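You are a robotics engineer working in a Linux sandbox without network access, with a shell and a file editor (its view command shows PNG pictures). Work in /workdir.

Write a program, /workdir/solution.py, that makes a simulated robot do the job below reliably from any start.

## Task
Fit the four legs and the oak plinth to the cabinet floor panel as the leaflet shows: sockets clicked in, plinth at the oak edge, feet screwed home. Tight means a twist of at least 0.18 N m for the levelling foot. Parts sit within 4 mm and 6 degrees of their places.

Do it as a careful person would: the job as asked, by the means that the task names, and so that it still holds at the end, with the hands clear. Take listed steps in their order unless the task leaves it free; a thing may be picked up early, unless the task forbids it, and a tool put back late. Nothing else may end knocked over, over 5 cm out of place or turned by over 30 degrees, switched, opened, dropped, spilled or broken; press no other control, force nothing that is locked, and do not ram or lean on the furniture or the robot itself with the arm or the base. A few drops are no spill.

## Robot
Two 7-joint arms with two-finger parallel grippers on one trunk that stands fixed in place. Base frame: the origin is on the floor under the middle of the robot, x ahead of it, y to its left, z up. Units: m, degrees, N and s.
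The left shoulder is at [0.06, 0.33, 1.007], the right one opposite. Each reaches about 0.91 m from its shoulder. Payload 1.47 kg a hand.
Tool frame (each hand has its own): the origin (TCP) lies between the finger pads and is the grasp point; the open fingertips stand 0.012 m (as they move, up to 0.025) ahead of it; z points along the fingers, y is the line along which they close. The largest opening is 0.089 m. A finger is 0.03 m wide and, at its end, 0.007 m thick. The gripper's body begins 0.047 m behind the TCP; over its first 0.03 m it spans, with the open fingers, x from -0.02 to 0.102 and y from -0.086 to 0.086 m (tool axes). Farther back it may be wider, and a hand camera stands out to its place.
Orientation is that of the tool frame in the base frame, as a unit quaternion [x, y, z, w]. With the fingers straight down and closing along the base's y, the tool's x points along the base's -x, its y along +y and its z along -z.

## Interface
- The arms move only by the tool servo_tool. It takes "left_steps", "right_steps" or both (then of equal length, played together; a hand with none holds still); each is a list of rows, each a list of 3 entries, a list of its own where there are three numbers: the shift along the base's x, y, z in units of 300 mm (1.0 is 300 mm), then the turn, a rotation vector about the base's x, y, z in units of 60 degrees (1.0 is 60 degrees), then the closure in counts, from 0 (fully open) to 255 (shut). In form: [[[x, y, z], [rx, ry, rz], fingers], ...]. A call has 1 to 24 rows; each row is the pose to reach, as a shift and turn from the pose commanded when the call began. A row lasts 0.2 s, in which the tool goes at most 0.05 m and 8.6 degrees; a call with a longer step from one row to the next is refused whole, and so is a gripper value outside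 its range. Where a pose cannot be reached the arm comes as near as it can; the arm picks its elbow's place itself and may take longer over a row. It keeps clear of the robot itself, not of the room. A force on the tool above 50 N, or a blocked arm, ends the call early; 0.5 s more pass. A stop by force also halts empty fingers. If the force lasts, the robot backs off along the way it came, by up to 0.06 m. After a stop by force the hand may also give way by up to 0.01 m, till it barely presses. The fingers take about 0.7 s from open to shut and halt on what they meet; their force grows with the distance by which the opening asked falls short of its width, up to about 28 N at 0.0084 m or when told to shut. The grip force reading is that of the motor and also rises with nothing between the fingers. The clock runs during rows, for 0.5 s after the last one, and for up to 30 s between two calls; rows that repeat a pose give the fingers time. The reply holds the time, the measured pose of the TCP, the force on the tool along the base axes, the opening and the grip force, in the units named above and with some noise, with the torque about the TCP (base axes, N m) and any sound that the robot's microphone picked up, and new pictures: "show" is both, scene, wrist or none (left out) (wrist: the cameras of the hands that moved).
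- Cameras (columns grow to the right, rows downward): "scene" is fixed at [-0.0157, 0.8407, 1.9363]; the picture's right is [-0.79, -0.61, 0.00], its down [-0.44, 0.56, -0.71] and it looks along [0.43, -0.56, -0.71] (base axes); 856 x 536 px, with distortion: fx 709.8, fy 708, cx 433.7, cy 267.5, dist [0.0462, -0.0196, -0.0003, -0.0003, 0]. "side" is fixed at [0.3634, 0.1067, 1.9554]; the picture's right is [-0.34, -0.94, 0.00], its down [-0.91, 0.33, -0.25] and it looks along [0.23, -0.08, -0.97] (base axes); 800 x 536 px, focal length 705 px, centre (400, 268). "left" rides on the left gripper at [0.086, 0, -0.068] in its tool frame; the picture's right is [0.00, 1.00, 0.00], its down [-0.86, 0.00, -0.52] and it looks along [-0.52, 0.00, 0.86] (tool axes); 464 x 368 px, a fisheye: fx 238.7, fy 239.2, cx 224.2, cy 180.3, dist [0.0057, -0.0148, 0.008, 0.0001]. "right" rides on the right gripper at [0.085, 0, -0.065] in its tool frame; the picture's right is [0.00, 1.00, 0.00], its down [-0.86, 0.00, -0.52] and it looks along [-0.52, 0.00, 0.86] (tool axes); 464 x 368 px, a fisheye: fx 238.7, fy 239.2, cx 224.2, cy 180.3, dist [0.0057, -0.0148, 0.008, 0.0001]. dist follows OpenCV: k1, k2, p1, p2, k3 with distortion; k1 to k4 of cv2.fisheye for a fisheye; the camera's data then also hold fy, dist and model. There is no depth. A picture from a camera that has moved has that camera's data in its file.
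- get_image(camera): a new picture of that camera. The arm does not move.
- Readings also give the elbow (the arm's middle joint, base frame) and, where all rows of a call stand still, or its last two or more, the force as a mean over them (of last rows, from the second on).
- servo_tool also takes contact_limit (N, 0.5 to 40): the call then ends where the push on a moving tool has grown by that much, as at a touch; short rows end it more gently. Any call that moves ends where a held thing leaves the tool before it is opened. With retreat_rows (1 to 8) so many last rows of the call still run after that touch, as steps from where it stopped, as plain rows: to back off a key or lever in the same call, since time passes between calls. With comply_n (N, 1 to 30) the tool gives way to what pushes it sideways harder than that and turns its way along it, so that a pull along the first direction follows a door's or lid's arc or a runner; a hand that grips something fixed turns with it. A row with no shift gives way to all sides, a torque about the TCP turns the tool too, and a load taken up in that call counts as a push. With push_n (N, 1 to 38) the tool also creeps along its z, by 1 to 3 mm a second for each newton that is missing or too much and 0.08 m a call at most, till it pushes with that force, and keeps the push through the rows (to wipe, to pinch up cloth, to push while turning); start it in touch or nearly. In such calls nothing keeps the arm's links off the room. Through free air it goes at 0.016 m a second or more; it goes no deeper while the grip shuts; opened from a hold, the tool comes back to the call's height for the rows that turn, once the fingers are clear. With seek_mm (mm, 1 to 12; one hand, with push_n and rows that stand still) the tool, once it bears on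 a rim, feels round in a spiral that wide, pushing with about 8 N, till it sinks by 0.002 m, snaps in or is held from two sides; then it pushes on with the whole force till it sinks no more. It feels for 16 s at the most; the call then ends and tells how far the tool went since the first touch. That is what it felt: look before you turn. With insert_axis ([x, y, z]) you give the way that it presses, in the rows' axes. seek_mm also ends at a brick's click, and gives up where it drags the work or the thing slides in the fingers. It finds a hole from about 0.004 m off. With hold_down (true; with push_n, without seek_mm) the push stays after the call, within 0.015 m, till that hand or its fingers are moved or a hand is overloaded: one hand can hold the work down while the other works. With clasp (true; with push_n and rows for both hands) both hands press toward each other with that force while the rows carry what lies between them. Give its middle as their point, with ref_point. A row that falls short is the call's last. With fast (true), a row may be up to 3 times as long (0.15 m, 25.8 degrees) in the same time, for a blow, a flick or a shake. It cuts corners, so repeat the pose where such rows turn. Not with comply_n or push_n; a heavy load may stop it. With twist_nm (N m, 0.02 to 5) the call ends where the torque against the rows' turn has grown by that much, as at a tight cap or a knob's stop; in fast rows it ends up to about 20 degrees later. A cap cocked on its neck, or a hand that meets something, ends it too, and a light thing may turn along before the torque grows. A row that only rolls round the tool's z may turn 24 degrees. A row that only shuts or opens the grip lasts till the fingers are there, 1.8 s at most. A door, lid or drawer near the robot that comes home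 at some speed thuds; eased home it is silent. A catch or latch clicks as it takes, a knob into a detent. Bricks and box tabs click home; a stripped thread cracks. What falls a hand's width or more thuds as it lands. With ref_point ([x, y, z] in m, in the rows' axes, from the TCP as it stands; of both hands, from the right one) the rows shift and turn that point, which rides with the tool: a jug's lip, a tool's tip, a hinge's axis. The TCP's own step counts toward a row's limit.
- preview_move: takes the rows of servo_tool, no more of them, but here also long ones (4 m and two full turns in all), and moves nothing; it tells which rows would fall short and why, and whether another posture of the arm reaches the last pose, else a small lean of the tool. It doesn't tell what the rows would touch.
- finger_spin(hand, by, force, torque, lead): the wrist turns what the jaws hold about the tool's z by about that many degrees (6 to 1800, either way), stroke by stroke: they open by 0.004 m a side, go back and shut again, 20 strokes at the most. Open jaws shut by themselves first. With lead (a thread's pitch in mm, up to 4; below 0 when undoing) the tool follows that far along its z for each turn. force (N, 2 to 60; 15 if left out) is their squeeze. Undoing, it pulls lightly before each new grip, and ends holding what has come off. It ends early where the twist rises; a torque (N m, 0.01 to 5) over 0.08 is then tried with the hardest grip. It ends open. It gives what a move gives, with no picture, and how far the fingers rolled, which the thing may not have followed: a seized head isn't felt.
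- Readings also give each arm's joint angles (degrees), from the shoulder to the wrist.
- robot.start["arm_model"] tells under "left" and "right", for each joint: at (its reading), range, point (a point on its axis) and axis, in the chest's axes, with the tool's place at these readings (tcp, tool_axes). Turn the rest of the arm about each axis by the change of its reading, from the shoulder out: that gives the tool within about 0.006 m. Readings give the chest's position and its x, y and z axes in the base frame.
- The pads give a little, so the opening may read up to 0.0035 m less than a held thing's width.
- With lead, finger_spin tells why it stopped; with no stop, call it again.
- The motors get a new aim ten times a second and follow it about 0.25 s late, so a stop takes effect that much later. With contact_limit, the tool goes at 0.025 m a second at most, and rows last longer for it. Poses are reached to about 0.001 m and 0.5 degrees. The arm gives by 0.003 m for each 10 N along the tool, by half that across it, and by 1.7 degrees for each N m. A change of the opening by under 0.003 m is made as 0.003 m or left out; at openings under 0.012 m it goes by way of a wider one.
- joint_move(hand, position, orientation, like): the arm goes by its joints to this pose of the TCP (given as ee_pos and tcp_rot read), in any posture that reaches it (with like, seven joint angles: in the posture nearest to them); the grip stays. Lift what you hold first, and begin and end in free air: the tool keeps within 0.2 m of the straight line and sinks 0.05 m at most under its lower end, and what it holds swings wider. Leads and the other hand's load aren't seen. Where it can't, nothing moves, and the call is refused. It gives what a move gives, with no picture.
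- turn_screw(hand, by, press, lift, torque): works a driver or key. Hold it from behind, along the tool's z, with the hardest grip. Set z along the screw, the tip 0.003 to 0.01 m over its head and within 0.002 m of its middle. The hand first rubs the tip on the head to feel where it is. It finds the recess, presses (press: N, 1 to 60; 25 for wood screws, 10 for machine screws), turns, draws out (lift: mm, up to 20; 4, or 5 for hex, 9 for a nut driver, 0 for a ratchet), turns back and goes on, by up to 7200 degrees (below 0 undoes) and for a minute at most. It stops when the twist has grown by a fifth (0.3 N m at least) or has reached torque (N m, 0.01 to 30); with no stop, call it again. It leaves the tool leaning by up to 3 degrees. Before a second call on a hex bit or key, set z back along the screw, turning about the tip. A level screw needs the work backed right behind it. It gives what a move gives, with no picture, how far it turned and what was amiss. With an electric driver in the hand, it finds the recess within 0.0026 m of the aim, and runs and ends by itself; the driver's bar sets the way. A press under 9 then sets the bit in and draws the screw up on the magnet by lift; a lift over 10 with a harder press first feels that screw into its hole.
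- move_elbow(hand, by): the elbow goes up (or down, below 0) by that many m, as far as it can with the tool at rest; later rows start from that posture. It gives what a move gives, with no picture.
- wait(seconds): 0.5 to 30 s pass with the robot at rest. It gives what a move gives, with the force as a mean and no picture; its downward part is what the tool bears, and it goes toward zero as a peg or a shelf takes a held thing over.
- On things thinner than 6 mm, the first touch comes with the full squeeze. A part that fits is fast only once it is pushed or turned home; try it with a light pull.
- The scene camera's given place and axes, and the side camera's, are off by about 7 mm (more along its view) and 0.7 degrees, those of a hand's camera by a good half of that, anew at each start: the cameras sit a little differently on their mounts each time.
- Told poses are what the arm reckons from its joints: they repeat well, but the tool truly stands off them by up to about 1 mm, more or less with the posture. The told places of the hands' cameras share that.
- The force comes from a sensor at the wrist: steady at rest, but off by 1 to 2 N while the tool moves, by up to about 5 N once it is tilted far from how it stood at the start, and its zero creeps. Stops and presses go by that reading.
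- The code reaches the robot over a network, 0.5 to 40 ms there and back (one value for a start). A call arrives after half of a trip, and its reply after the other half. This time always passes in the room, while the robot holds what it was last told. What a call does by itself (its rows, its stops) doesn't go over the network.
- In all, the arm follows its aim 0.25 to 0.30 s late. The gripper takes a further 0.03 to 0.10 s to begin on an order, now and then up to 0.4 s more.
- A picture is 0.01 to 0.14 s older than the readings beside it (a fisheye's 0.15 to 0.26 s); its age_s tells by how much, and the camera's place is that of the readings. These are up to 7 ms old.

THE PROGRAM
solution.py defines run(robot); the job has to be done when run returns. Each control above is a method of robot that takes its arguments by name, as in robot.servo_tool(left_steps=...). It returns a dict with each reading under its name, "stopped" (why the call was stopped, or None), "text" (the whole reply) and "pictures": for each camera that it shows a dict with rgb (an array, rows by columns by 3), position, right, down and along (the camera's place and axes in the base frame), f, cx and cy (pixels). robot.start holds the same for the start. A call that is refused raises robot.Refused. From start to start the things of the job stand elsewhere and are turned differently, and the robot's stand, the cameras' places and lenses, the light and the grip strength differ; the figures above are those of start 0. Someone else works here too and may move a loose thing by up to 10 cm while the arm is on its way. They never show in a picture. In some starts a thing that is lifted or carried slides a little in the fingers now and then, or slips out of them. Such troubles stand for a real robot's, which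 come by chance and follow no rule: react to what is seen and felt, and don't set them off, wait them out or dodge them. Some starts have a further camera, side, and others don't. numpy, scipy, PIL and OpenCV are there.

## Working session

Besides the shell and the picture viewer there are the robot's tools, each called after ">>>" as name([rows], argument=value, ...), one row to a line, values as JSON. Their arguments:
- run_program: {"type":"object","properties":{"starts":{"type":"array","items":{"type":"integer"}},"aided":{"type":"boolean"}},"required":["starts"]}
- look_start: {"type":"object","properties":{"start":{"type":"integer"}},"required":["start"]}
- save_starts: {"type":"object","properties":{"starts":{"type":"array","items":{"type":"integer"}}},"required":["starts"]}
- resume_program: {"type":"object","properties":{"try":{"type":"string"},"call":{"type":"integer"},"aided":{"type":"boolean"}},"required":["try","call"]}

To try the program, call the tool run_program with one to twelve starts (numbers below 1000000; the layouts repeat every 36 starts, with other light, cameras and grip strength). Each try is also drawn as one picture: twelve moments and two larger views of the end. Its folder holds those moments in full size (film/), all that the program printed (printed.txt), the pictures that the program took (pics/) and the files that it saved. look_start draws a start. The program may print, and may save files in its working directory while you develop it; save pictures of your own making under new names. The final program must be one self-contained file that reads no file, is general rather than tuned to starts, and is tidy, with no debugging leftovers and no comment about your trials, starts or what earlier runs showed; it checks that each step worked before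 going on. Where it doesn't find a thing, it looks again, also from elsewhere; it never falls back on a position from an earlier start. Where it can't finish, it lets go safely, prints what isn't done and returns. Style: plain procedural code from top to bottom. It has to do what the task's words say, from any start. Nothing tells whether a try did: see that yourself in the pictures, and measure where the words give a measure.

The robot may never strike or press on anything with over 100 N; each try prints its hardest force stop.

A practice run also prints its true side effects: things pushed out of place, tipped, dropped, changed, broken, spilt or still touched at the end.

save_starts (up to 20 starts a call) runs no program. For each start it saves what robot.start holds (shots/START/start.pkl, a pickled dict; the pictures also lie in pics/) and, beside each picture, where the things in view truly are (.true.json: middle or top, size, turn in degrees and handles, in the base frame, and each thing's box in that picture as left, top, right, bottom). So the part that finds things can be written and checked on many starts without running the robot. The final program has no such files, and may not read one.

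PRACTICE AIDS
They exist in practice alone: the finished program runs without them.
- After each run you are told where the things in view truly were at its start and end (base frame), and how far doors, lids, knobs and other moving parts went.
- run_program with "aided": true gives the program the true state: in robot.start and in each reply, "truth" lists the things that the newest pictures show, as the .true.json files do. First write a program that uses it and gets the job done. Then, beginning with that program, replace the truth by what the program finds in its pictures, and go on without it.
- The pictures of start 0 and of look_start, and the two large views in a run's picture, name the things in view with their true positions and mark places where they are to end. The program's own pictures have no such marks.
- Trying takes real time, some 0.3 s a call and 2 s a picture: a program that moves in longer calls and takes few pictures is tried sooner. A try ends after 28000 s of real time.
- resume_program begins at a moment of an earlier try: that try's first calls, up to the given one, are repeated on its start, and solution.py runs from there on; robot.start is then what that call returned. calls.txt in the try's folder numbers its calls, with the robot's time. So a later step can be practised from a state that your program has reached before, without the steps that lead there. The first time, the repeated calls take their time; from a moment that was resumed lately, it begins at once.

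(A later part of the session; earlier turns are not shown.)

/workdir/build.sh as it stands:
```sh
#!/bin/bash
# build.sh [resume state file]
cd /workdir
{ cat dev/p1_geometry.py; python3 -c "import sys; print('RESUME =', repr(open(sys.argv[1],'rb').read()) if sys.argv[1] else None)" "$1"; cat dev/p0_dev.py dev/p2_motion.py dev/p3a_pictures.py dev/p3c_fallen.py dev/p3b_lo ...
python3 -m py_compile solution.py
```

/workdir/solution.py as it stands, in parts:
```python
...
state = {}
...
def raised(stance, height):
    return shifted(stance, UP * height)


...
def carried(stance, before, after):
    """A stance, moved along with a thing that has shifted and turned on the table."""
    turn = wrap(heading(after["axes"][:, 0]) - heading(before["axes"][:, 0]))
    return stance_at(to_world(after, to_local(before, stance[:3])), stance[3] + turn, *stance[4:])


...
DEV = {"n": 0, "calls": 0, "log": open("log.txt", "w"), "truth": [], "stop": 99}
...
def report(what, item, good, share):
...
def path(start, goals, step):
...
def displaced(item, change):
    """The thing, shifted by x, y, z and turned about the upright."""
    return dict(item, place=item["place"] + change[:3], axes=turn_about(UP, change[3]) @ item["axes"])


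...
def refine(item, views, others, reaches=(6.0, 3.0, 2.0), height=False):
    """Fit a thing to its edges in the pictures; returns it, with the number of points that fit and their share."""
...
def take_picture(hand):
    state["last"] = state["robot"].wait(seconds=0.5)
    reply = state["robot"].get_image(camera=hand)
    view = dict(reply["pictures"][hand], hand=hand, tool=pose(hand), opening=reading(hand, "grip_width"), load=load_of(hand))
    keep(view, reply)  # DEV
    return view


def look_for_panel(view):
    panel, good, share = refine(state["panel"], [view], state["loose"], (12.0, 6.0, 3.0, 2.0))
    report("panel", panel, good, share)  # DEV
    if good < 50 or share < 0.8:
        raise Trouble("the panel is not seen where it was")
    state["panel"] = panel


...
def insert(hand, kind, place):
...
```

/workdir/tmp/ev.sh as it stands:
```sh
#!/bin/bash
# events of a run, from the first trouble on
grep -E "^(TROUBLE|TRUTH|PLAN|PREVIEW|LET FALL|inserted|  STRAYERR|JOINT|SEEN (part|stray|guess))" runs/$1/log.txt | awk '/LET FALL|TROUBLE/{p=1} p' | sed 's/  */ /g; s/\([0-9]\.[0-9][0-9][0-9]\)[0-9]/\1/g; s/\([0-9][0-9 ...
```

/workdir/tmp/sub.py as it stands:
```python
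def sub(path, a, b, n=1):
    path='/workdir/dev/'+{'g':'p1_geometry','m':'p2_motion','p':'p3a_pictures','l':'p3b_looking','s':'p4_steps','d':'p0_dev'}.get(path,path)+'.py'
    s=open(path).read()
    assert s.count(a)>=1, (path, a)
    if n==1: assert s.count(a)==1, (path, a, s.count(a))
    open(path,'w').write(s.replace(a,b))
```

```bash
cd /workdir; python3 - <<'E'
import sys; sys.path.insert(0,'tmp')
from sub import sub
sub('l','''def look_over_table(lookouts):''','''def look_for_sag(view):
    """How far the plinth has slid down in the fingers."""
    held, bare = view["load"], dict(view, load=None)
    fits = [refine(displaced(held, [0, 0, -sag, 0]), [bare], [], height=True) for sag in np.arange(0.0, 0.05, 0.008)]
    plinth, good, share = max(fits, key=lambda fit: fit[1] * fit[2])
    report("sag", plinth, good, share)  # DEV
    if good > 25 and share > 0.6:
        view["load"] = plinth
    return max(held["place"][2] - view["load"]["place"][2], 0.0)


def look_over_table(lookouts):''')
sub('s','''    look_for_panel(take_picture(hand))
    place = carried(place, before, state["panel"])
''','''    view = take_picture(hand)
    sag = look_for_sag(view) if kind == "plinth" else 0.0
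    look_for_panel(view)
    place = raised(carried(place, before, state["panel"]), sag)
''')
E
./build.sh && cat dev/x_drop.py >> solution.py; cat >> solution.py <<'E'
DEV["stop"] = 13
DEV["drops"] = {("plinth",1):(3,9), ("foot",2):(4,12)}
E
cd tmp; (OMP_NUM_THREADS=1 python3 planall.py $(seq 0 35) > planall.txt 2>&1 &) ; echo
```

```text
(no output)
```

>>> run_program(starts=[129,130,131,132,133,134,135,136], aided=true)

```text
start 129: the program ran to its end; ended at 742 s after 450 calls; force stops 0; side effects: none; picture: runs/026_start129/film.png
truly, at the start (base frame, m): cabinet floor panel middle [0.73, -0.057, 0.749], turned -90.0 degrees; leg tube middle [0.567, 0.048, 0.787], turned -117.0 degrees; leg tube middle [0.554, 0.16, 0.787], turned -67.0 degrees; leg tube middle [0.576, 0.275, 0.787], turned -94.0 degrees; leg tube middle [0.691, 0.363, 0.787], turned -104.0 degrees; oak plinth middle [0.715, -0.419, 0.788], turned 0.0 degrees; leg socket middle [0.682, 0.283, 0.766], turned -90.0 degrees; levelling foot middle [0.573, -0.318, 0.757], turned -112.0 degrees; leg socket middle [0.682, 0.197, 0.766], turned -90.0 degrees; levelling foot middle [0.663, -0.292, 0.757], turned -77.0 degrees; leg socket middle [0.768, 0.283, 0.766], turned -90.0 degrees; levelling foot middle [0.751, -0.261, 0.757], turned -74.0 degrees; leg socket middle [0.768, 0.197, 0.766], turned -90.0 degrees; levelling foot middle [0.851, -0.262, 0.757], turned -73.0 degrees
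truly, at the end (base frame, m): cabinet floor panel middle [0.632, -0.016, 0.749], turned -91.0 degrees; leg tube middle [0.57, -0.11, 0.811], turned -139.0 degrees; leg tube middle [0.694, -0.112, 0.811], turned -96.0 degrees; leg tube middle [0.573, 0.08, 0.811], turned -111.0 degrees; leg tube middle [0.697, 0.078, 0.811], turned -129.0 degrees; oak plinth middle [0.557, -0.014, 0.798], turned -91.0 degrees; leg socket middle [0.573, 0.079, 0.766], turned -79.0 degrees; levelling foot middle [0.694, -0.112, 0.869], turned -35.0 degrees; leg socket middle [0.695, -0.112, 0.766], turned -119.0 degrees; levelling foot middle [0.57, -0.11, 0.869], turned -57.0 degrees; leg socket middle [0.697, 0.078, 0.766], turned -110.0 degrees; levelling foot middle [0.573, 0.08, 0.869], turned -41.0 degrees; leg socket middle [0.571, -0.111, 0.766], turned -121.0 degrees; levelling foot middle [0.697, 0.078, 0.869], turned -45.0 degrees; leaflet middle [1.071, -0.01, 0.873], turned -97.0 degrees
the plinth slipped out of the right hand; looking again
the foot slipped out of the right hand; looking again
the foot is not seen where it was; looking again

start 130: the program ran to its end; ended at 802 s after 468 calls; force stops 0; side effects: none; picture: runs/026_start130/film.png
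truly, at the start (base frame, m): cabinet floor panel middle [0.693, -0.089, 0.749], turned -89.0 degrees; leg tube middle [0.608, 0.097, 0.787], turned -103.0 degrees; leg tube middle [0.596, 0.191, 0.787], turned -104.0 degrees; leg tube middle [0.61, 0.249, 0.787], turned -92.0 degrees; leg tube middle [0.613, 0.363, 0.787], turned -102.0 degrees; oak plinth middle [0.715, -0.419, 0.788], turned 0.0 degrees; leg socket middle [0.682, 0.283, 0.766], turned -90.0 degrees; levelling foot middle [0.569, -0.328, 0.757], turned -84.0 degrees; leg socket middle [0.682, 0.197, 0.766], turned -90.0 degrees; levelling foot middle [0.659, -0.322, 0.757], turned -94.0 degrees; leg socket middle [0.768, 0.283, 0.766], turned -90.0 degrees; levelling foot middle [0.764, -0.338, 0.757], turned -97.0 degrees; leg socket middle [0.768, 0.197, 0.766], turned -90.0 degrees; levelling foot middle [0.866, -0.305, 0.757], turned -108.0 degrees
truly, at the end (base frame, m): cabinet floor panel middle [0.632, -0.016, 0.749], turned -90.0 degrees; leg tube middle [0.572, -0.111, 0.811], turned -127.0 degrees; leg tube middle [0.696, -0.112, 0.811], turned -137.0 degrees; leg tube middle [0.696, 0.079, 0.811], turned -114.0 degrees; leg tube middle [0.573, 0.079, 0.811], turned -135.0 degrees; oak plinth middle [0.557, -0.016, 0.798], turned -90.0 degrees; leg socket middle [0.696, 0.079, 0.766], turned -115.0 degrees; levelling foot middle [0.572, -0.111, 0.869], turned -61.0 degrees; leg socket middle [0.572, 0.079, 0.766], turned -109.0 degrees; levelling foot middle [0.696, -0.112, 0.869], turned -72.0 degrees; leg socket middle [0.696, -0.111, 0.766], turned -73.0 degrees; levelling foot middle [0.573, 0.079, 0.869], turned -57.0 degrees; leg socket middle [0.572, -0.111, 0.766],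 turned -123.0 degrees; levelling foot middle [0.696, 0.079, 0.869], turned -77.0 degrees; leaflet middle [0.979, 0.054, 0.873], turned -81.0 degrees
the plinth slipped out of the right hand; looking again
the foot slipped out of the right hand; looking again

start 131: the program ran to its end; ended at 1104 s after 587 calls; force stops 0; side effects: none; picture: runs/026_start131/film.png
truly, at the start (base frame, m): cabinet floor panel middle [0.685, -0.047, 0.749], turned -85.0 degrees; leg tube middle [0.587, 0.157, 0.787], turned -89.0 degrees; leg tube middle [0.569, 0.222, 0.787], turned -99.0 degrees; leg tube middle [0.598, 0.283, 0.787], turned -92.0 degrees; leg tube middle [0.673, 0.357, 0.787], turned -86.0 degrees; oak plinth middle [0.715, -0.419, 0.788], turned 0.0 degrees; leg socket middle [0.682, 0.283, 0.766], turned -90.0 degrees; levelling foot middle [0.569, -0.297, 0.757], turned -68.0 degrees; leg socket middle [0.682, 0.197, 0.766], turned -90.0 degrees; levelling foot middle [0.662, -0.272, 0.757], turned -86.0 degrees; leg socket middle [0.768, 0.283, 0.766], turned -90.0 degrees; levelling foot middle [0.753, -0.261, 0.757], turned -73.0 degrees; leg socket middle [0.768, 0.197, 0.766], turned -90.0 degrees; levelling foot middle [0.845, -0.255, 0.757], turned -81.0 degrees
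truly, at the end (base frame, m): cabinet floor panel middle [0.632, -0.017, 0.749], turned -91.0 degrees; leg tube middle [0.695, -0.114, 0.811], turned -140.0 degrees; leg tube middle [0.571, -0.111, 0.811], turned -132.0 degrees; leg tube middle [0.572, 0.078, 0.811], turned -149.0 degrees; leg tube middle [0.697, 0.077, 0.811], turned -115.0 degrees; oak plinth middle [0.557, -0.016, 0.798], turned -91.0 degrees; leg socket middle [0.573, 0.078, 0.766], turned -92.0 degrees; levelling foot middle [0.695, -0.114, 0.869], turned -54.0 degrees; leg socket middle [0.571, -0.112, 0.766], turned -124.0 degrees; levelling foot middle [0.697, 0.077, 0.869], turned 48.0 degrees; leg socket middle [0.697, 0.077, 0.766], turned -116.0 degrees; levelling foot middle [0.572, 0.078, 0.869], turned -40.0 degrees; leg socket middle [0.695, -0.113, 0.766], turned -78.0 degrees; levelling foot middle [0.571, -0.111, 0.869], turned -64.0 degrees; leaflet middle [1.028, 0.042, 0.873], turned -105.0 degrees
the plinth slipped out of the right hand; looking again
the foot slipped out of the right hand; looking again
the fingers did not close on the foot; looking again
the fingers did not close on the foot; looking again
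the foot slipped out of the right hand; looking again

start 132: the program ran to its end; ended at 679 s after 377 calls; force stops 0; side effects: none; picture: runs/026_start132/film.png
truly, at the start (base frame, m): cabinet floor panel middle [0.695, -0.063, 0.749], turned -87.0 degrees; leg tube middle [0.606, 0.143, 0.787], turned -67.0 degrees; leg tube middle [0.58, 0.222, 0.787], turned -80.0 degrees; leg tube middle [0.567, 0.285, 0.787], turned -108.0 degrees; leg tube middle [0.585, 0.347, 0.787], turned -61.0 degrees; oak plinth middle [0.715, -0.419, 0.788], turned 0.0 degrees; leg socket middle [0.682, 0.283, 0.766], turned -90.0 degrees; levelling foot middle [0.589, -0.291, 0.757], turned -97.0 degrees; leg socket middle [0.682, 0.197, 0.766], turned -90.0 degrees; levelling foot middle [0.669, -0.266, 0.757], turned -103.0 degrees; leg socket middle [0.768, 0.283, 0.766], turned -90.0 degrees; levelling foot middle [0.751, -0.319, 0.757], turned -86.0 degrees; leg socket middle [0.768, 0.197, 0.766], turned -90.0 degrees; levelling foot middle [0.844, -0.332, 0.757], turned -77.0 degrees
truly, at the end (base frame, m): cabinet floor panel middle [0.632, -0.016, 0.749], turned -90.0 degrees; leg tube middle [0.697, -0.111, 0.811], turned -94.0 degrees; leg tube middle [0.697, 0.079, 0.811], turned -94.0 degrees; leg tube middle [0.572, -0.111, 0.811], turned -106.0 degrees; leg tube middle [0.572, 0.079, 0.811], turned -123.0 degrees; oak plinth middle [0.607, -0.425, 0.799], turned -158.0 degrees; leg socket middle [0.572, -0.111, 0.766], turned -132.0 degrees; levelling foot middle [0.589, -0.291, 0.757], turned -97.0 degrees; leg socket middle [0.572, 0.079, 0.766], turned -109.0 degrees; levelling foot middle [0.669, -0.266, 0.757],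 turned -103.0 degrees; leg socket middle [0.696, -0.111, 0.766], turned -72.0 degrees; levelling foot middle [0.751, -0.318, 0.757], turned -86.0 degrees; leg socket middle [0.696, 0.079, 0.766], turned -105.0 degrees; levelling foot middle [0.844, -0.332, 0.757], turned -77.0 degrees
the plinth slipped out of the right hand; looking again
no plinth can be brought to its place; looking again
no plinth can be brought to its place; looking again
no plinth can be brought to its place; looking again
no plinth can be brought to its place; looking again
Not done: 1 x plinth, 4 x foot, 4 x tight

start 133: the program ran to its end; ended at 1522 s after 744 calls; force stops 0; side effects: none; picture: runs/026_start133/film.png
truly, at the start (base frame, m): cabinet floor panel middle [0.709, -0.078, 0.749], turned -77.0 degrees; leg tube middle [0.577, 0.166, 0.787], turned -90.0 degrees; leg tube middle [0.587, 0.218, 0.787], turned -87.0 degrees; leg tube middle [0.599, 0.284, 0.787], turned -83.0 degrees; leg tube middle [0.731, 0.409, 0.787], turned -96.0 degrees; oak plinth middle [0.715, -0.419, 0.788], turned 0.0 degrees; leg socket middle [0.682, 0.283, 0.766], turned -90.0 degrees; levelling foot middle [0.581, -0.32, 0.757], turned -73.0 degrees; leg socket middle [0.682, 0.197, 0.766], turned -90.0 degrees; levelling foot middle [0.673, -0.298, 0.757], turned -87.0 degrees; leg socket middle [0.768, 0.283, 0.766], turned -90.0 degrees; levelling foot middle [0.756, -0.303, 0.757], turned -91.0 degrees; leg socket middle [0.768, 0.197, 0.766], turned -90.0 degrees; levelling foot middle [0.871, -0.311, 0.757], turned -124.0 degrees
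truly, at the end (base frame, m): cabinet floor panel middle [0.631, -0.017, 0.749], turned -90.0 degrees; leg tube middle [0.694, -0.113, 0.811], turned -152.0 degrees; leg tube middle [0.57, -0.112, 0.811], turned -131.0 degrees; leg tube middle [0.572, 0.078, 0.811], turned -160.0 degrees; leg tube middle [0.696, 0.077, 0.811], turned -140.0 degrees; oak plinth middle [0.556, -0.018, 0.798], turned -90.0 degrees; leg socket middle [0.572, 0.078, 0.766], turned -131.0 degrees; levelling foot middle [0.57, -0.112, 0.869], turned -35.0 degrees; leg socket middle [0.694, -0.113, 0.766], turned -160.0 degrees; levelling foot middle [0.694, -0.113, 0.869], turned 49.0 degrees; leg socket middle [0.696, 0.077, 0.766], turned -124.0 degrees; levelling foot middle [0.572, 0.078, 0.869], turned -53.0 degrees; leg socket middle [0.57, -0.112, 0.766], turned -133.0 degrees; levelling foot middle [0.696, 0.077, 0.869], turned 175.0 degrees; leaflet middle [1.054, -0.009, 0.873], turned -85.0 degrees
the plinth slipped out of the right hand; looking again
the foot slipped out of the right hand; looking again

start 134: the program ran to its end; ended at 801 s after 465 calls; force stops 0; side effects: none; picture: runs/026_start134/film.png
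truly, at the start (base frame, m): cabinet floor panel middle [0.713, -0.066, 0.749], turned -102.0 degrees; leg tube middle [0.545, 0.178, 0.787], turned -85.0 degrees; leg tube middle [0.619, 0.143, 0.787], turned -111.0 degrees; leg tube middle [0.596, 0.292, 0.787], turned -116.0 degrees; leg tube middle [0.668, 0.394, 0.787], turned -60.0 degrees; oak plinth middle [0.715, -0.419, 0.788], turned 0.0 degrees; leg socket middle [0.682, 0.283, 0.766], turned -90.0 degrees; levelling foot middle [0.574, -0.301, 0.757], turned -93.0 degrees; leg socket middle [0.682, 0.197, 0.766], turned -90.0 degrees; levelling foot middle [0.658, -0.303, 0.757], turned -110.0 degrees; leg socket middle [0.768, 0.283, 0.766], turned -90.0 degrees; levelling foot middle [0.757, -0.306, 0.757], turned -83.0 degrees; leg socket middle [0.768, 0.197, 0.766], turned -90.0 degrees; levelling foot middle [0.879, -0.3, 0.757], turned -64.0 degrees
truly, at the end (base frame, m): cabinet floor panel middle [0.631, -0.017, 0.749], turned -91.0 degrees; leg tube middle [0.694, -0.113, 0.811], turned -107.0 degrees; leg tube middle [0.571, -0.112, 0.811], turned -120.0 degrees; leg tube middle [0.696, 0.078, 0.811], turned -131.0 degrees; leg tube middle [0.572, 0.079, 0.811], turned -78.0 degrees; oak plinth middle [0.556, -0.017, 0.798], turned -90.0 degrees; leg socket middle [0.57, -0.111, 0.766], turned -116.0 degrees; levelling foot middle [0.572, 0.079, 0.869], turned -57.0 degrees; leg socket middle [0.572, 0.078, 0.766], turned -92.0 degrees; levelling foot middle [0.694, -0.113, 0.869], turned -170.0 degrees; leg socket middle [0.694, -0.113, 0.766], turned -161.0 degrees; levelling foot middle [0.571, -0.112, 0.869], turned -61.0 degrees; leg socket middle [0.696, 0.077, 0.766], turned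 -92.0 degrees; levelling foot middle [0.696, 0.078, 0.869], turned -34.0 degrees; leaflet middle [1.056, 0.041, 0.873], turned -92.0 degrees
the plinth slipped out of the right hand; looking again
the foot slipped out of the right hand; looking again

start 135: the program ran to its end; ended at 1417 s after 641 calls; force stops 0; side effects: none; picture: runs/026_start135/film.png
truly, at the start (base frame, m): cabinet floor panel middle [0.695, -0.088, 0.749], turned -85.0 degrees; leg tube middle [0.695, 0.114, 0.787], turned -116.0 degrees; leg tube middle [0.597, 0.121, 0.787], turned -107.0 degrees; leg tube middle [0.584, 0.245, 0.787], turned -61.0 degrees; leg tube middle [0.561, 0.321, 0.787], turned -93.0 degrees; oak plinth middle [0.715, -0.419, 0.788], turned 0.0 degrees; leg socket middle [0.682, 0.283, 0.766], turned -90.0 degrees; levelling foot middle [0.559, -0.323, 0.757], turned -80.0 degrees; leg socket middle [0.682, 0.197, 0.766], turned -90.0 degrees; levelling foot middle [0.667, -0.311, 0.757], turned -88.0 degrees; leg socket middle [0.768, 0.283, 0.766], turned -90.0 degrees; levelling foot middle [0.758, -0.332, 0.757], turned -88.0 degrees; leg socket middle [0.768, 0.197, 0.766], turned -90.0 degrees; levelling foot middle [0.902, -0.29, 0.757], turned -115.0 degrees
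truly, at the end (base frame, m): cabinet floor panel middle [0.63, -0.017, 0.749], turned -90.0 degrees; leg tube middle [0.694, -0.113, 0.811], turned -142.0 degrees; leg tube middle [0.57, -0.111, 0.811], turned -141.0 degrees; leg tube middle [0.695, 0.077, 0.811], turned -88.0 degrees; leg tube middle [0.571, 0.078, 0.811], turned -112.0 degrees; oak plinth middle [0.717, -0.362, 0.776], turned 2.0 degrees; leg socket middle [0.571, 0.078, 0.766], turned -124.0 degrees; levelling foot middle [0.559, -0.323, 0.757], turned -80.0 degrees; leg socket middle [0.693, -0.113, 0.766], turned -133.0 degrees; levelling foot middle [0.675, -0.312, 0.757], turned -88.0 degrees; leg socket middle [0.695, 0.077, 0.766], turned -118.0 degrees; levelling foot middle [0.752, -0.331, 0.757], turned -89.0 degrees; leg socket middle [0.569, -0.112, 0.766], turned -127.0 degrees; levelling foot middle [0.902, -0.29, 0.757], turned -115.0 degrees
no plinth can be brought to its place; looking again
the plinth slipped out of the right hand; looking again
the plinth has missed its seat; looking again
the plinth has missed its seat; looking again
the plinth has missed its seat; looking again
the plinth has missed its seat; looking again
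Not done: 1 x plinth, 4 x foot, 4 x tight

start 136: the program ran to its end; ended at 870 s after 490 calls; force stops 0; side effects: pl foot0 is still touched; picture: runs/026_start136/film.png
truly, at the start (base frame, m): cabinet floor panel middle [0.729, -0.067, 0.749], turned -104.0 degrees; leg tube middle [0.608, 0.154, 0.787], turned -103.0 degrees; leg tube middle [0.549, 0.181, 0.787], turned -113.0 degrees; leg tube middle [0.548, 0.291, 0.787], turned -107.0 degrees; leg tube middle [0.6, 0.337, 0.787], turned -101.0 degrees; oak plinth middle [0.715, -0.419, 0.788], turned 0.0 degrees; leg socket middle [0.682, 0.283, 0.766], turned -90.0 degrees; levelling foot middle [0.572, -0.309, 0.757], turned -91.0 degrees; leg socket middle [0.682, 0.197, 0.766], turned -90.0 degrees; levelling foot middle [0.652, -0.318, 0.757], turned -78.0 degrees; leg socket middle [0.768, 0.283, 0.766], turned -90.0 degrees; levelling foot middle [0.741, -0.315, 0.757], turned -64.0 degrees; leg socket middle [0.768, 0.197, 0.766], turned -90.0 degrees; levelling foot middle [0.893, -0.29, 0.757], turned -95.0 degrees
truly, at the end (base frame, m): cabinet floor panel middle [0.632, -0.016, 0.749], turned -91.0 degrees; leg tube middle [0.57, -0.111, 0.811], turned -109.0 degrees; leg tube middle [0.625, -0.322, 0.881], turned -150.0 degrees; leg tube middle [0.697, 0.078, 0.811], turned -57.0 degrees; leg tube middle [0.572, 0.079, 0.811], turned -119.0 degrees; oak plinth middle [0.557, -0.015, 0.798], turned -91.0 degrees; leg socket middle [0.573, 0.079, 0.766], turned -100.0 degrees; levelling foot middle [0.627, -0.322, 0.939], turned -14.0 degrees; leg socket middle [0.694, -0.112, 0.766], turned -155.0 degrees; levelling foot middle [0.57, -0.111,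 0.869], turned -20.0 degrees; leg socket middle [0.57, -0.111, 0.766], turned -114.0 degrees; levelling foot middle [0.572, 0.079, 0.869], turned -27.0 degrees; leg socket middle [0.697, 0.078, 0.766], turned -59.0 degrees; levelling foot middle [0.697, 0.078, 0.869], turned -86.0 degrees
the plinth slipped out of the right hand; looking again
the foot slipped out of the right hand; looking again
the foot did not go in; looking again
the right hand fell short of its way; looking again
the right hand fell short of its way; looking again
the right hand fell short of its way; looking again
the right hand fell short of its way
Not done: 1 x foot, 4 x tight
```

```bash
cd /workdir; grep -c NONE tmp/planall.txt; wc -l < tmp/planall.txt; tmp/ev.sh 026_start135 150 | grep -v PREVIEW | head -40; grep -n -B14 -m1 TROUBLE runs/026_start135/log.txt | cut -c1-160
```

```text
0
36
TROUBLE no plinth can be brought to its place
TRUTH [('plinth', [0.715, -0.419, 0.788], 0)]
PLAN plinth 0 right [ 0.715 -0.446 0.798 -0.098 0. -0. ] [ 0.531 -0.015 0.808 -90 0. -0. ]
SEEN part plinth [ 0.714 -0.446 0.748] 89 164 0.96 err [-0.5 0.6 0.6] -0.1
SEEN part plinth [ 0.714 -0.445 0.748] 89 62 0.94 err [-0.6 1.2 0.6] -0.5
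LET FALL plinth [ 0.699 -0.411 0.960 -7.795 0.106 0.122]
TROUBLE the plinth slipped out of the right hand
TRUTH [('plinth', [0.715, -0.356, 0.776], 116)]
SEEN guess plinth [ 0.713 -0.310 0.781 ] -88 0 0.78
 STRAYERR guess [-0.4 -2.5 -2.3] lean 64/116
JOINT LIMIT
SEEN stray plinth [ 0.713 -0.310 0.779] -88 0 0.82
 STRAYERR stray [-0.4 -3.1 -2.4] lean 61/116
SEEN guess foot [ 0.668 -0.312 0.74 ] 0.0 0 0.81
 STRAYERR guess [ 0.4 -1.7 -0. ] lean 0/0
SEEN stray foot [ 0.668 -0.312 0.740] 0.0 0 0.87
 STRAYERR stray [ 0.2 -1. 0.5] lean 0/0
SEEN guess foot [ 0.558 -0.323 0.742 ] 0.0 0 0.76
 STRAYERR guess [-0.6 -0.6 2. ] lean 0/0
SEEN stray foot [ 0.56 -0.325 0.74 ] 0.0 0 0.81
 STRAYERR stray [ 1. -2.1 -0. ] lean 0/0
SEEN guess foot [ 0.757 -0.328 0.739] 0.0 0 0.67
 STRAYERR guess [ 0.6 -0.6 -0.7] lean 0/0
SEEN stray foot [ 0.757 -0.328 0.739] 0.0 0 0.76
 STRAYERR stray [ 0.6 -0.8 -0.7] lean 0/0
PLAN plinth 0 right [ 0.714 -0.365 0.808 1.505 25 61.474] [ 0.530 -0.015 0.820 89 25. -0. ]
inserted plinth off [-0.001 -0.001 -0.013 -0.191 -0.009 -0.510] False
TROUBLE the plinth has missed its seat
TRUTH [('plinth', [0.715, -0.358, 0.776], 116)]
SEEN guess plinth [ 0.714 -0.312 0.780] -88 0 0.78
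 STRAYERR guess [ 0.8 -2.5 -1.3] lean 62/116
SEEN stray plinth [ 0.713 -0.312 0.778] -88 0 0.82
 STRAYERR stray [-0.1 -3.2 -3.1] lean 62/116
SEEN guess foot [ 0.667 -0.291 0.765] -86 0 0.81
 STRAYERR guess [-0.3 2.2 8.2] lean 92/0
JOINT LIMIT
SEEN stray foot [ 0.669 -0.312 0.742 ] 0.0 0 0.87
 STRAYERR stray [ 0.5 -1. 2. ] lean 0/0
SEEN guess foot [ 0.558 -0.322 0.740] 0.0 0 0.76
 STRAYERR guess [-0.6 0.5 0.6] lean 0/0
249-  #206 t=332.6 R n=8 [0.6436 -0.1882 0.8219 39.8 22.1 0.2] F [0.0, 0.1, 0.3] Tz -0.01 w 0.0505 g 0.1 cont=5.0   q 5 26 8 115 20 20 -46
250-  #207 t=335.8 L n=13 [0.6284 0.0013 0.8926 -30.0 21.9 0.0] F [-0.2, -0.3, 0.5] Tz 0.05 w 0.0505 g 0.1    q 28 27 2 102 -2 30 1
251-  #208 t=339.2 L n=8 [0.6274 0.0010 0.8228 -30.0 21.7 -0.0] F [-0.3, -0.5, 0.6] Tz 0.06 w 0.0505 g 0.1 cont=5.0   q 28 33 2 104 -2 21 2
252-  #209 t=340.2 L n=1 [0.6277 0.0011 0.8226 -30.4 22.2 -0.2] F [-0.4, -0.2, 0.5] Tz 0.06 w 0.03 g 28.0    q 28 33 2 104 -2 20 1
253-  #210 t=341.1 R n=1 [0.6437 -0.1881 0.8222 40.3 22.2 0.2] F [0.2, 0.5, -0.1] Tz -0.01 w 0.0295 g 27.7    q 4 26 8 115 20 21 -47
254-  #211 t=344.5 L n=14 [0.5715 0.0790 0.8237 -34.9 22.2 0.2] F [2.1, -2.1, 0.4] Tz 0.04 w 0.03 g 28.2    q 16 20 9 126 2 12 -12
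255-  #211 t=344.5 R n=14 [0.5704 -0.1100 0.8224 34.9 21.9 -0.2] F [0.2, -1.8, 0.2] Tz 0.01 w 0.0295 g 27.6    q 21 18 3 128 14 12 -25
256-  #212 t=345.5 L n=1 [0.5700 0.0797 0.8226 -34.9 22.1 0.3] F [-0.2, -0.3, 0.3] Tz 0.04 w 0.0505 g 0.1    q 16 20 9 126 2 12 -12
257-  #213 t=346.5 R n=1 [0.5707 -0.1095 0.8225 34.9 21.9 -0.2] F [0.1, 0.1, 0.0] Tz -0.01 w 0.0505 g 0.1    q 21 18 3 128 14 12 -25
258-  #214 t=348.1 L n=5 [0.5701 0.0799 0.9605 -35.0 22.1 0.2] F [0.2, -0.6, -0.2] Tz 0.04 w 0.0505 g 0.0    q 15 6 11 119 4 33 -13
259-  #215 t=349.7 R n=5 [0.5705 -0.1097 0.9611 34.8 21.9 -0.3] F [0.1, 0.4, 0.3] Tz -0.02 w 0.0505 g 0.1    q 22 4 0 122 8 34 -18
260-  #216 t=352.5 L n=11 [0.5802 0.4307 1.0069 10.9 -0.4 -0.1] F [-0.1, -0.3, 0.4] Tz 0.01 w 0.0505 g 0.1    q -4 11 -8 97 2 72 -1
261-  #218 picture 35 right slide_panel
262-SEEN panel panel [ 0.6317 -0.0174  0.7586] -0.6 368 1.00 err [ 0.7 -0.4  0.6] 0.4
263:TROUBLE no plinth can be brought to its place
```

```bash
cd /workdir; tmp/ev.sh 026_start132 150 | head -22; echo; tmp/ev.sh 026_start136 150 | grep -v PREVIEW | tail -22
```

```text
LET FALL plinth [ 0.714 -0.445 0.960 -0.458 -0.000 0.114]
TROUBLE the plinth slipped out of the right hand
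TRUTH [('plinth', [0.712, -0.514, 0.786], 111)]
SEEN guess plinth [ 0.713 -0.466 0.775] -89 0 0.78
 STRAYERR guess [1.5 0.1 1.4] lean 111/111
PREVIEW right [ 0.613 -0.313 0.939 -62 46. 0. ] every row is in reach
PREVIEW right [ 0.733 -0.503 0.939 -14 10. 0. ] every row is in reach
PREVIEW right [ 0.609 -0.691 0.939 62 46. 0. ] every row is in reach
SEEN stray plinth [ 0.712 -0.467 0.772] -89 0 0.82
 STRAYERR stray [ 1.1 -0.2 -0.3] lean 110/111
PREVIEW right [ 0.618 -0.524 0.796 -89 15. 0. ] [ 0.69 -0.38 0.798 105 15. 0. ] every row is in reach
PLAN righting plinth right [ 0.618 -0.524 0.796 -89 15. 0. ] [ 0.69 -0.38 0.798 105 15. 0. ] 0.041
TRUTH [('plinth', [0.607, -0.425, 0.799], 87)]
SEEN guess plinth [ 0.617 -0.462 0.769] -9.7 0 0.79
 STRAYERR guess [-0.2 -0.6 1.4] lean 85/87
PREVIEW right [ 0.502 -0.234 0.939 -62 46. 0. ] every row is in reach
PREVIEW right [ 0.622 -0.424 0.939 -9.584 10. 0. ] every row is in reach
PREVIEW right [ 0.502 -0.614 0.939 62 46. 0. ] every row is in reach
SEEN stray plinth [ 0.617 -0.462 0.767] -14 0 0.84
 STRAYERR stray [ 0.2 -1. -0.4] lean 85/87
TROUBLE no plinth can be brought to its place
TRUTH [('plinth', [0.607, -0.425, 0.799], 87)]

PLAN foot 2 right [ 0.891 -0.290 0.771 2.708 39. 0. ] [ 0.696 0.077 0.882 12 39. 0. ]
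SEEN part foot [ 0.892 -0.291 0.740] 0.0 55 1.00 err [-0.4 -1.4 0.4] 0.0
SEEN part foot [ 0.893 -0.291 0.740] 0.0 35 1.00 err [ 0.1 -1.5 0.4] 0.0
inserted foot off [-0.000 0.000 0.000 -0.273 0.142 0.118] False
PLAN righting foot right [ 0.620 -0.285 0.782 0. -30. 0. ] [ 0.630 -0.32 0.771 89 65. 0. ] 0.035
TRUTH [('plinth', [0.557, -0.015, 0.798], 0), ('foot', [0.636, -0.303, 0.763], 69)]
SEEN guess foot [ 0.637 -0.317 0.754] 94 0 0.71
 STRAYERR guess [ 0.6 1.3 -1.9] lean 67/69
JOINT LIMIT
SEEN stray foot [ 0.636 -0.318 0.755] -85 0 0.78
 STRAYERR stray [-0.7 0.8 -1.8] lean 69/69
PLAN righting foot right [ 0.634 -0.292 0.765 94 -10. 0. ] [ 0.630 -0.32 0.768 67 59 0. ] 0.053
TRUTH [('plinth', [0.557, -0.015, 0.798], 0)]
SEEN guess foot [ 0.631 -0.322 0.741] 0.0 0 0.81
 STRAYERR guess [1. 0. 1.1] lean 0/0
SEEN stray foot [ 0.631 -0.321 0.741] 0.0 0 0.87
 STRAYERR stray [1.2 0.1 1.4] lean 0/0
PLAN foot 3 right [ 0.631 -0.321 0.772 0.812 0. 0. ] [ 0.694 -0.112 0.882 18 0. 0. ]
TROUBLE the foot did not go in
TROUBLE the right hand fell short of its way
TROUBLE the right hand fell short of its way
TROUBLE the right hand fell short of its way
```

```bash
cd /workdir; grep -n -A24 "PLAN foot 3 right \[ 0.631" runs/026_start136/log.txt | cut -c1-215 | sed 's/  */ /g'; echo; awk '/^LET FALL/{exit} /SEEN (loose|guess|stray)/{print}' runs/026_start135/log.txt | cut -c1-110 | sed 's/  */ /g' | head -24
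```

```text
578:PLAN foot 3 right [ 0.6312 -0.3219 0.7724 0.8127 0. 0. ] [ 0.6948 -0.1124 0.8824 18.9266 0. 0. ]
579- #467 t=824.8 R n=7 [0.6315 -0.3215 0.8318 0.6 0.2 0.3] F [-1.2, 0.0, 0.2] Tz -0.04 w 0.0736 g 0.1 q -26 32 31 102 -20 52 13
580- #468 t=825.6 R n=1 [0.6318 -0.3214 0.8087 1.1 -0.0 -0.5] F [-1.1, 0.2, 0.5] Tz -0.03 w 0.0736 g 0.0 q -26 35 32 102 -23 50 15
581- #469 t=827.6 R n=4 [0.6309 -0.3230 0.7721 0.6 -0.2 0.1] F [-1.1, -0.1, 0.7] Tz -0.04 w 0.0736 g 0.0 cont=5.0 q -25 38 29 102 -25 46 16
582- #470 t=828.5 R n=2 [0.6314 -0.3213 0.7723 1.0 0.3 0.3] F [-1.1, -0.1, 0.3] Tz -0.03 w 0.0736 g 0.0 q -25 38 30 103 -25 45 16
583- #471 t=830.2 R n=1 [0.6314 -0.3213 0.7724 1.0 0.3 0.3] F [-1.3, 0.0, 0.3] Tz -0.03 w 0.0533 g 27.9 q -25 38 30 103 -25 45 16
584- #472 t=831.5 R n=3 [0.6311 -0.3225 0.8328 0.6 -0.3 -0.3] F [-1.1, 0.1, 0.0] Tz -0.04 w 0.052 g 25.6 q -26 32 32 101 -21 53 14
585- #473 t=834.2 R n=11 [0.6944 -0.1118 0.9605 18.8 0.5 0.0] F [-1.3, 0.2, -0.2] Tz -0.04 w 0.052 g 26.0 q 2 49 35 53 -26 84 11
586- #475 picture 78 right bring
587-INHAND foot [ -2.3 0.6 -10.5] 0
588-SEEN panel panel [ 0.6311 -0.017 0.7584] -0.6 242 1.00 err [-0.9 -1. 0.4] 0.4
589- #476 t=836.9 R n=4 [0.6942 -0.1127 0.9079 19.3 -0.2 -0.1] F [-1.3, 0.2, -0.2] Tz -0.04 w 0.052 g 26.3 q 0 50 34 60 -26 77 11
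590- #477 t=838.5 R n=3 [0.6947 -0.1131 0.8927 18.8 0.3 -0.1] F [-0.1, 0.8, 0.5] Tz -0.03 w 0.052 g 25.8 cont=4.0 STOP row 3 (right hand): touch q -0 50 34 63 -26 74 12
591- #478 t=839.6 R n=2 [0.6948 -0.1129 0.8927 18.6 0.3 -0.1] F [-0.9, 0.2, 1.5] Tz -0.04 w 0.052 g 25.8 cont=6.0 STOP row 2 (right hand): touch q 0 50 34 63 -26 74 12
592- #479 t=856.7 R n=4 [0.7001 -0.1105 0.8918 18.9 -0.4 0.5] F [-4.1, 1.2, 7.0] Tz -0.03 w 0.052 g 26.0 push=9.0 seek=6 ['the right tool went since the first touch: [0.0051, 0.0021, -0.0006]'] q 2 52 32 58 -25 76
593-TROUBLE the foot did not go in
594- #480 t=858.0 R n=3 [0.7011 -0.1125 0.9558 18.8 -0.3 0.1] F [-1.4, 0.6, 0.0] Tz -0.04 w 0.052 g 26.1 q 5 51 31 48 -24 86 9
595- #481 t=858.7 R n=1 [0.7011 -0.1132 0.9560 18.8 -0.2 0.0] F [-1.3, 0.0, -0.1] Tz -0.04 w 0.052 g 26.0 q 5 51 31 48 -24 86 9
596- #482 t=861.5 R n=11 [0.6386 -0.3216 0.8548 0.9 1.1 -0.1] F [-3.0, -1.3, 30.1] Tz -0.03 w 0.0515 g 27.5 q -23 30 28 100 -17 53 11
597- #483 t=862.2 R n=1 [0.6380 -0.3214 0.8533 0.9 1.1 -0.1] F [-3.3, -0.8, 28.6] Tz -0.03 w 0.0515 g 25.9 q -23 30 28 100 -17 53 11
598-TROUBLE the right hand fell short of its way
599- #484 t=863.8 R n=5 [0.6311 -0.3214 0.9395 0.9 -0.3 0.1] F [-1.2, 0.1, 0.0] Tz -0.03 w 0.0515 g 24.9 q -24 23 30 94 -12 66 8
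600- #485 t=864.5 R n=1 [0.6311 -0.3213 0.9396 0.9 -0.3 0.1] F [-1.0, 0.0, -0.1] Tz -0.03 w 0.0515 g 24.9 q -24 23 30 94 -12 66 8
601-TROUBLE the right hand fell short of its way
602- #486 t=865.3 R n=1 [0.6308 -0.3213 0.9592 0.9 -0.3 0.1] F [-1.4, 0.0, -0.6] Tz -0.04 w 0.0515 g 24.7 q -24 23 30 92 -12 69 7

SEEN loose plinth [0.9599 0.1935 0.7486] -40.1 193 0.47 err [244.9 640.5 0.6] -130.1
SEEN loose plinth [1.0305 0.1341 0.7486] 138.0 177 0.41 err [315.5 581.1 0.6] 48.0
SEEN loose socket [0.6829 0.2821 0.7466] 0.0 445 0.99 err [ 0.9 -0.9 0.6] 0.0
SEEN loose socket [0.7686 0.1967 0.7466] 0.0 552 0.99 err [ 0.6 -0.3 0.6] 0.0
SEEN loose socket [0.7687 0.2823 0.7466] 0.0 499 0.97 err [ 0.7 -0.7 0.6] 0.0
SEEN loose socket [0.6829 0.1969 0.7466] 0.0 429 0.93 err [ 0.9 -0.1 0.6] 0.0
SEEN loose foot [ 0.9015 -0.29 0.7406] 0.0 324 1.00 err [-0.5 0. 0.6] 0.0
SEEN loose foot [ 0.7583 -0.333 0.7406] 0.0 364 0.98 err [ 0.3 -1. 0.6] 0.0
SEEN loose foot [ 0.5602 -0.3234 0.7406] 0.0 285 0.96 err [ 1.2 -0.4 0.6] 0.0
SEEN loose foot [ 0.6676 -0.3124 0.7406] 0.0 340 0.91 err [ 0.6 -1.4 0.6] 0.0
SEEN loose foot [ 0.8235 -0.4167 0.7406] 0.0 193 0.63 err [ 65.5 -84.7 0.6] 0.0
SEEN loose foot [ 0.6187 -0.4246 0.7406] 0.0 160 0.54 err [ 59.7 -101.6 0.6] 0.0
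SEEN loose tube [0.5612 0.3205 0.7406] 0.0 355 0.96 err [ 0.2 -0.5 0.1] 0.0
SEEN loose tube [0.5849 0.2442 0.7406] 0.0 569 0.96 err [ 0.9 -0.8 0.1] 0.0
SEEN loose tube [0.5978 0.1194 0.7406] 0.0 921 0.96 err [ 0.8 -1.6 0.1] 0.0
SEEN loose tube [0.6955 0.1128 0.7406] 0.0 808 0.95 err [ 0.5 -1.2 0.1] 0.0
SEEN loose tube [0.9402 0.198 0.7406] 0.0 160 0.50 err [245.2 84. 0.1] 0.0
SEEN loose tube [ 0.896 -0.1572 0.7406] 0.0 466 0.43 err [ 201. -271.2 0.1] 0.0
SEEN loose plinth [ 0.7156 -0.4465 0.7486] 89.9 252 0.66 err [0.6 0.5 0.6] -0.1
SEEN loose plinth [ 0.7158 -0.3653 0.7486] -90.2 213 0.53 err [ 0.8 81.7 0.6] 179.8
SEEN loose plinth [ 0.5666 -0.3176 0.7486] -125.2 129 0.38 err [-148.4 129.4 0.6] 144.8
SEEN loose foot [ 0.9014 -0.2901 0.7406] 0.0 93 1.00 err [-0.6 -0.1 0.6] 0.0
SEEN loose foot [ 0.7581 -0.3327 0.7406] 0.0 128 0.98 err [ 0.1 -0.7 0.6] 0.0
SEEN loose foot [ 0.5604 -0.3236 0.7406] 0.0 130 0.92 err [ 1.4 -0.6 0.6] 0.0
```

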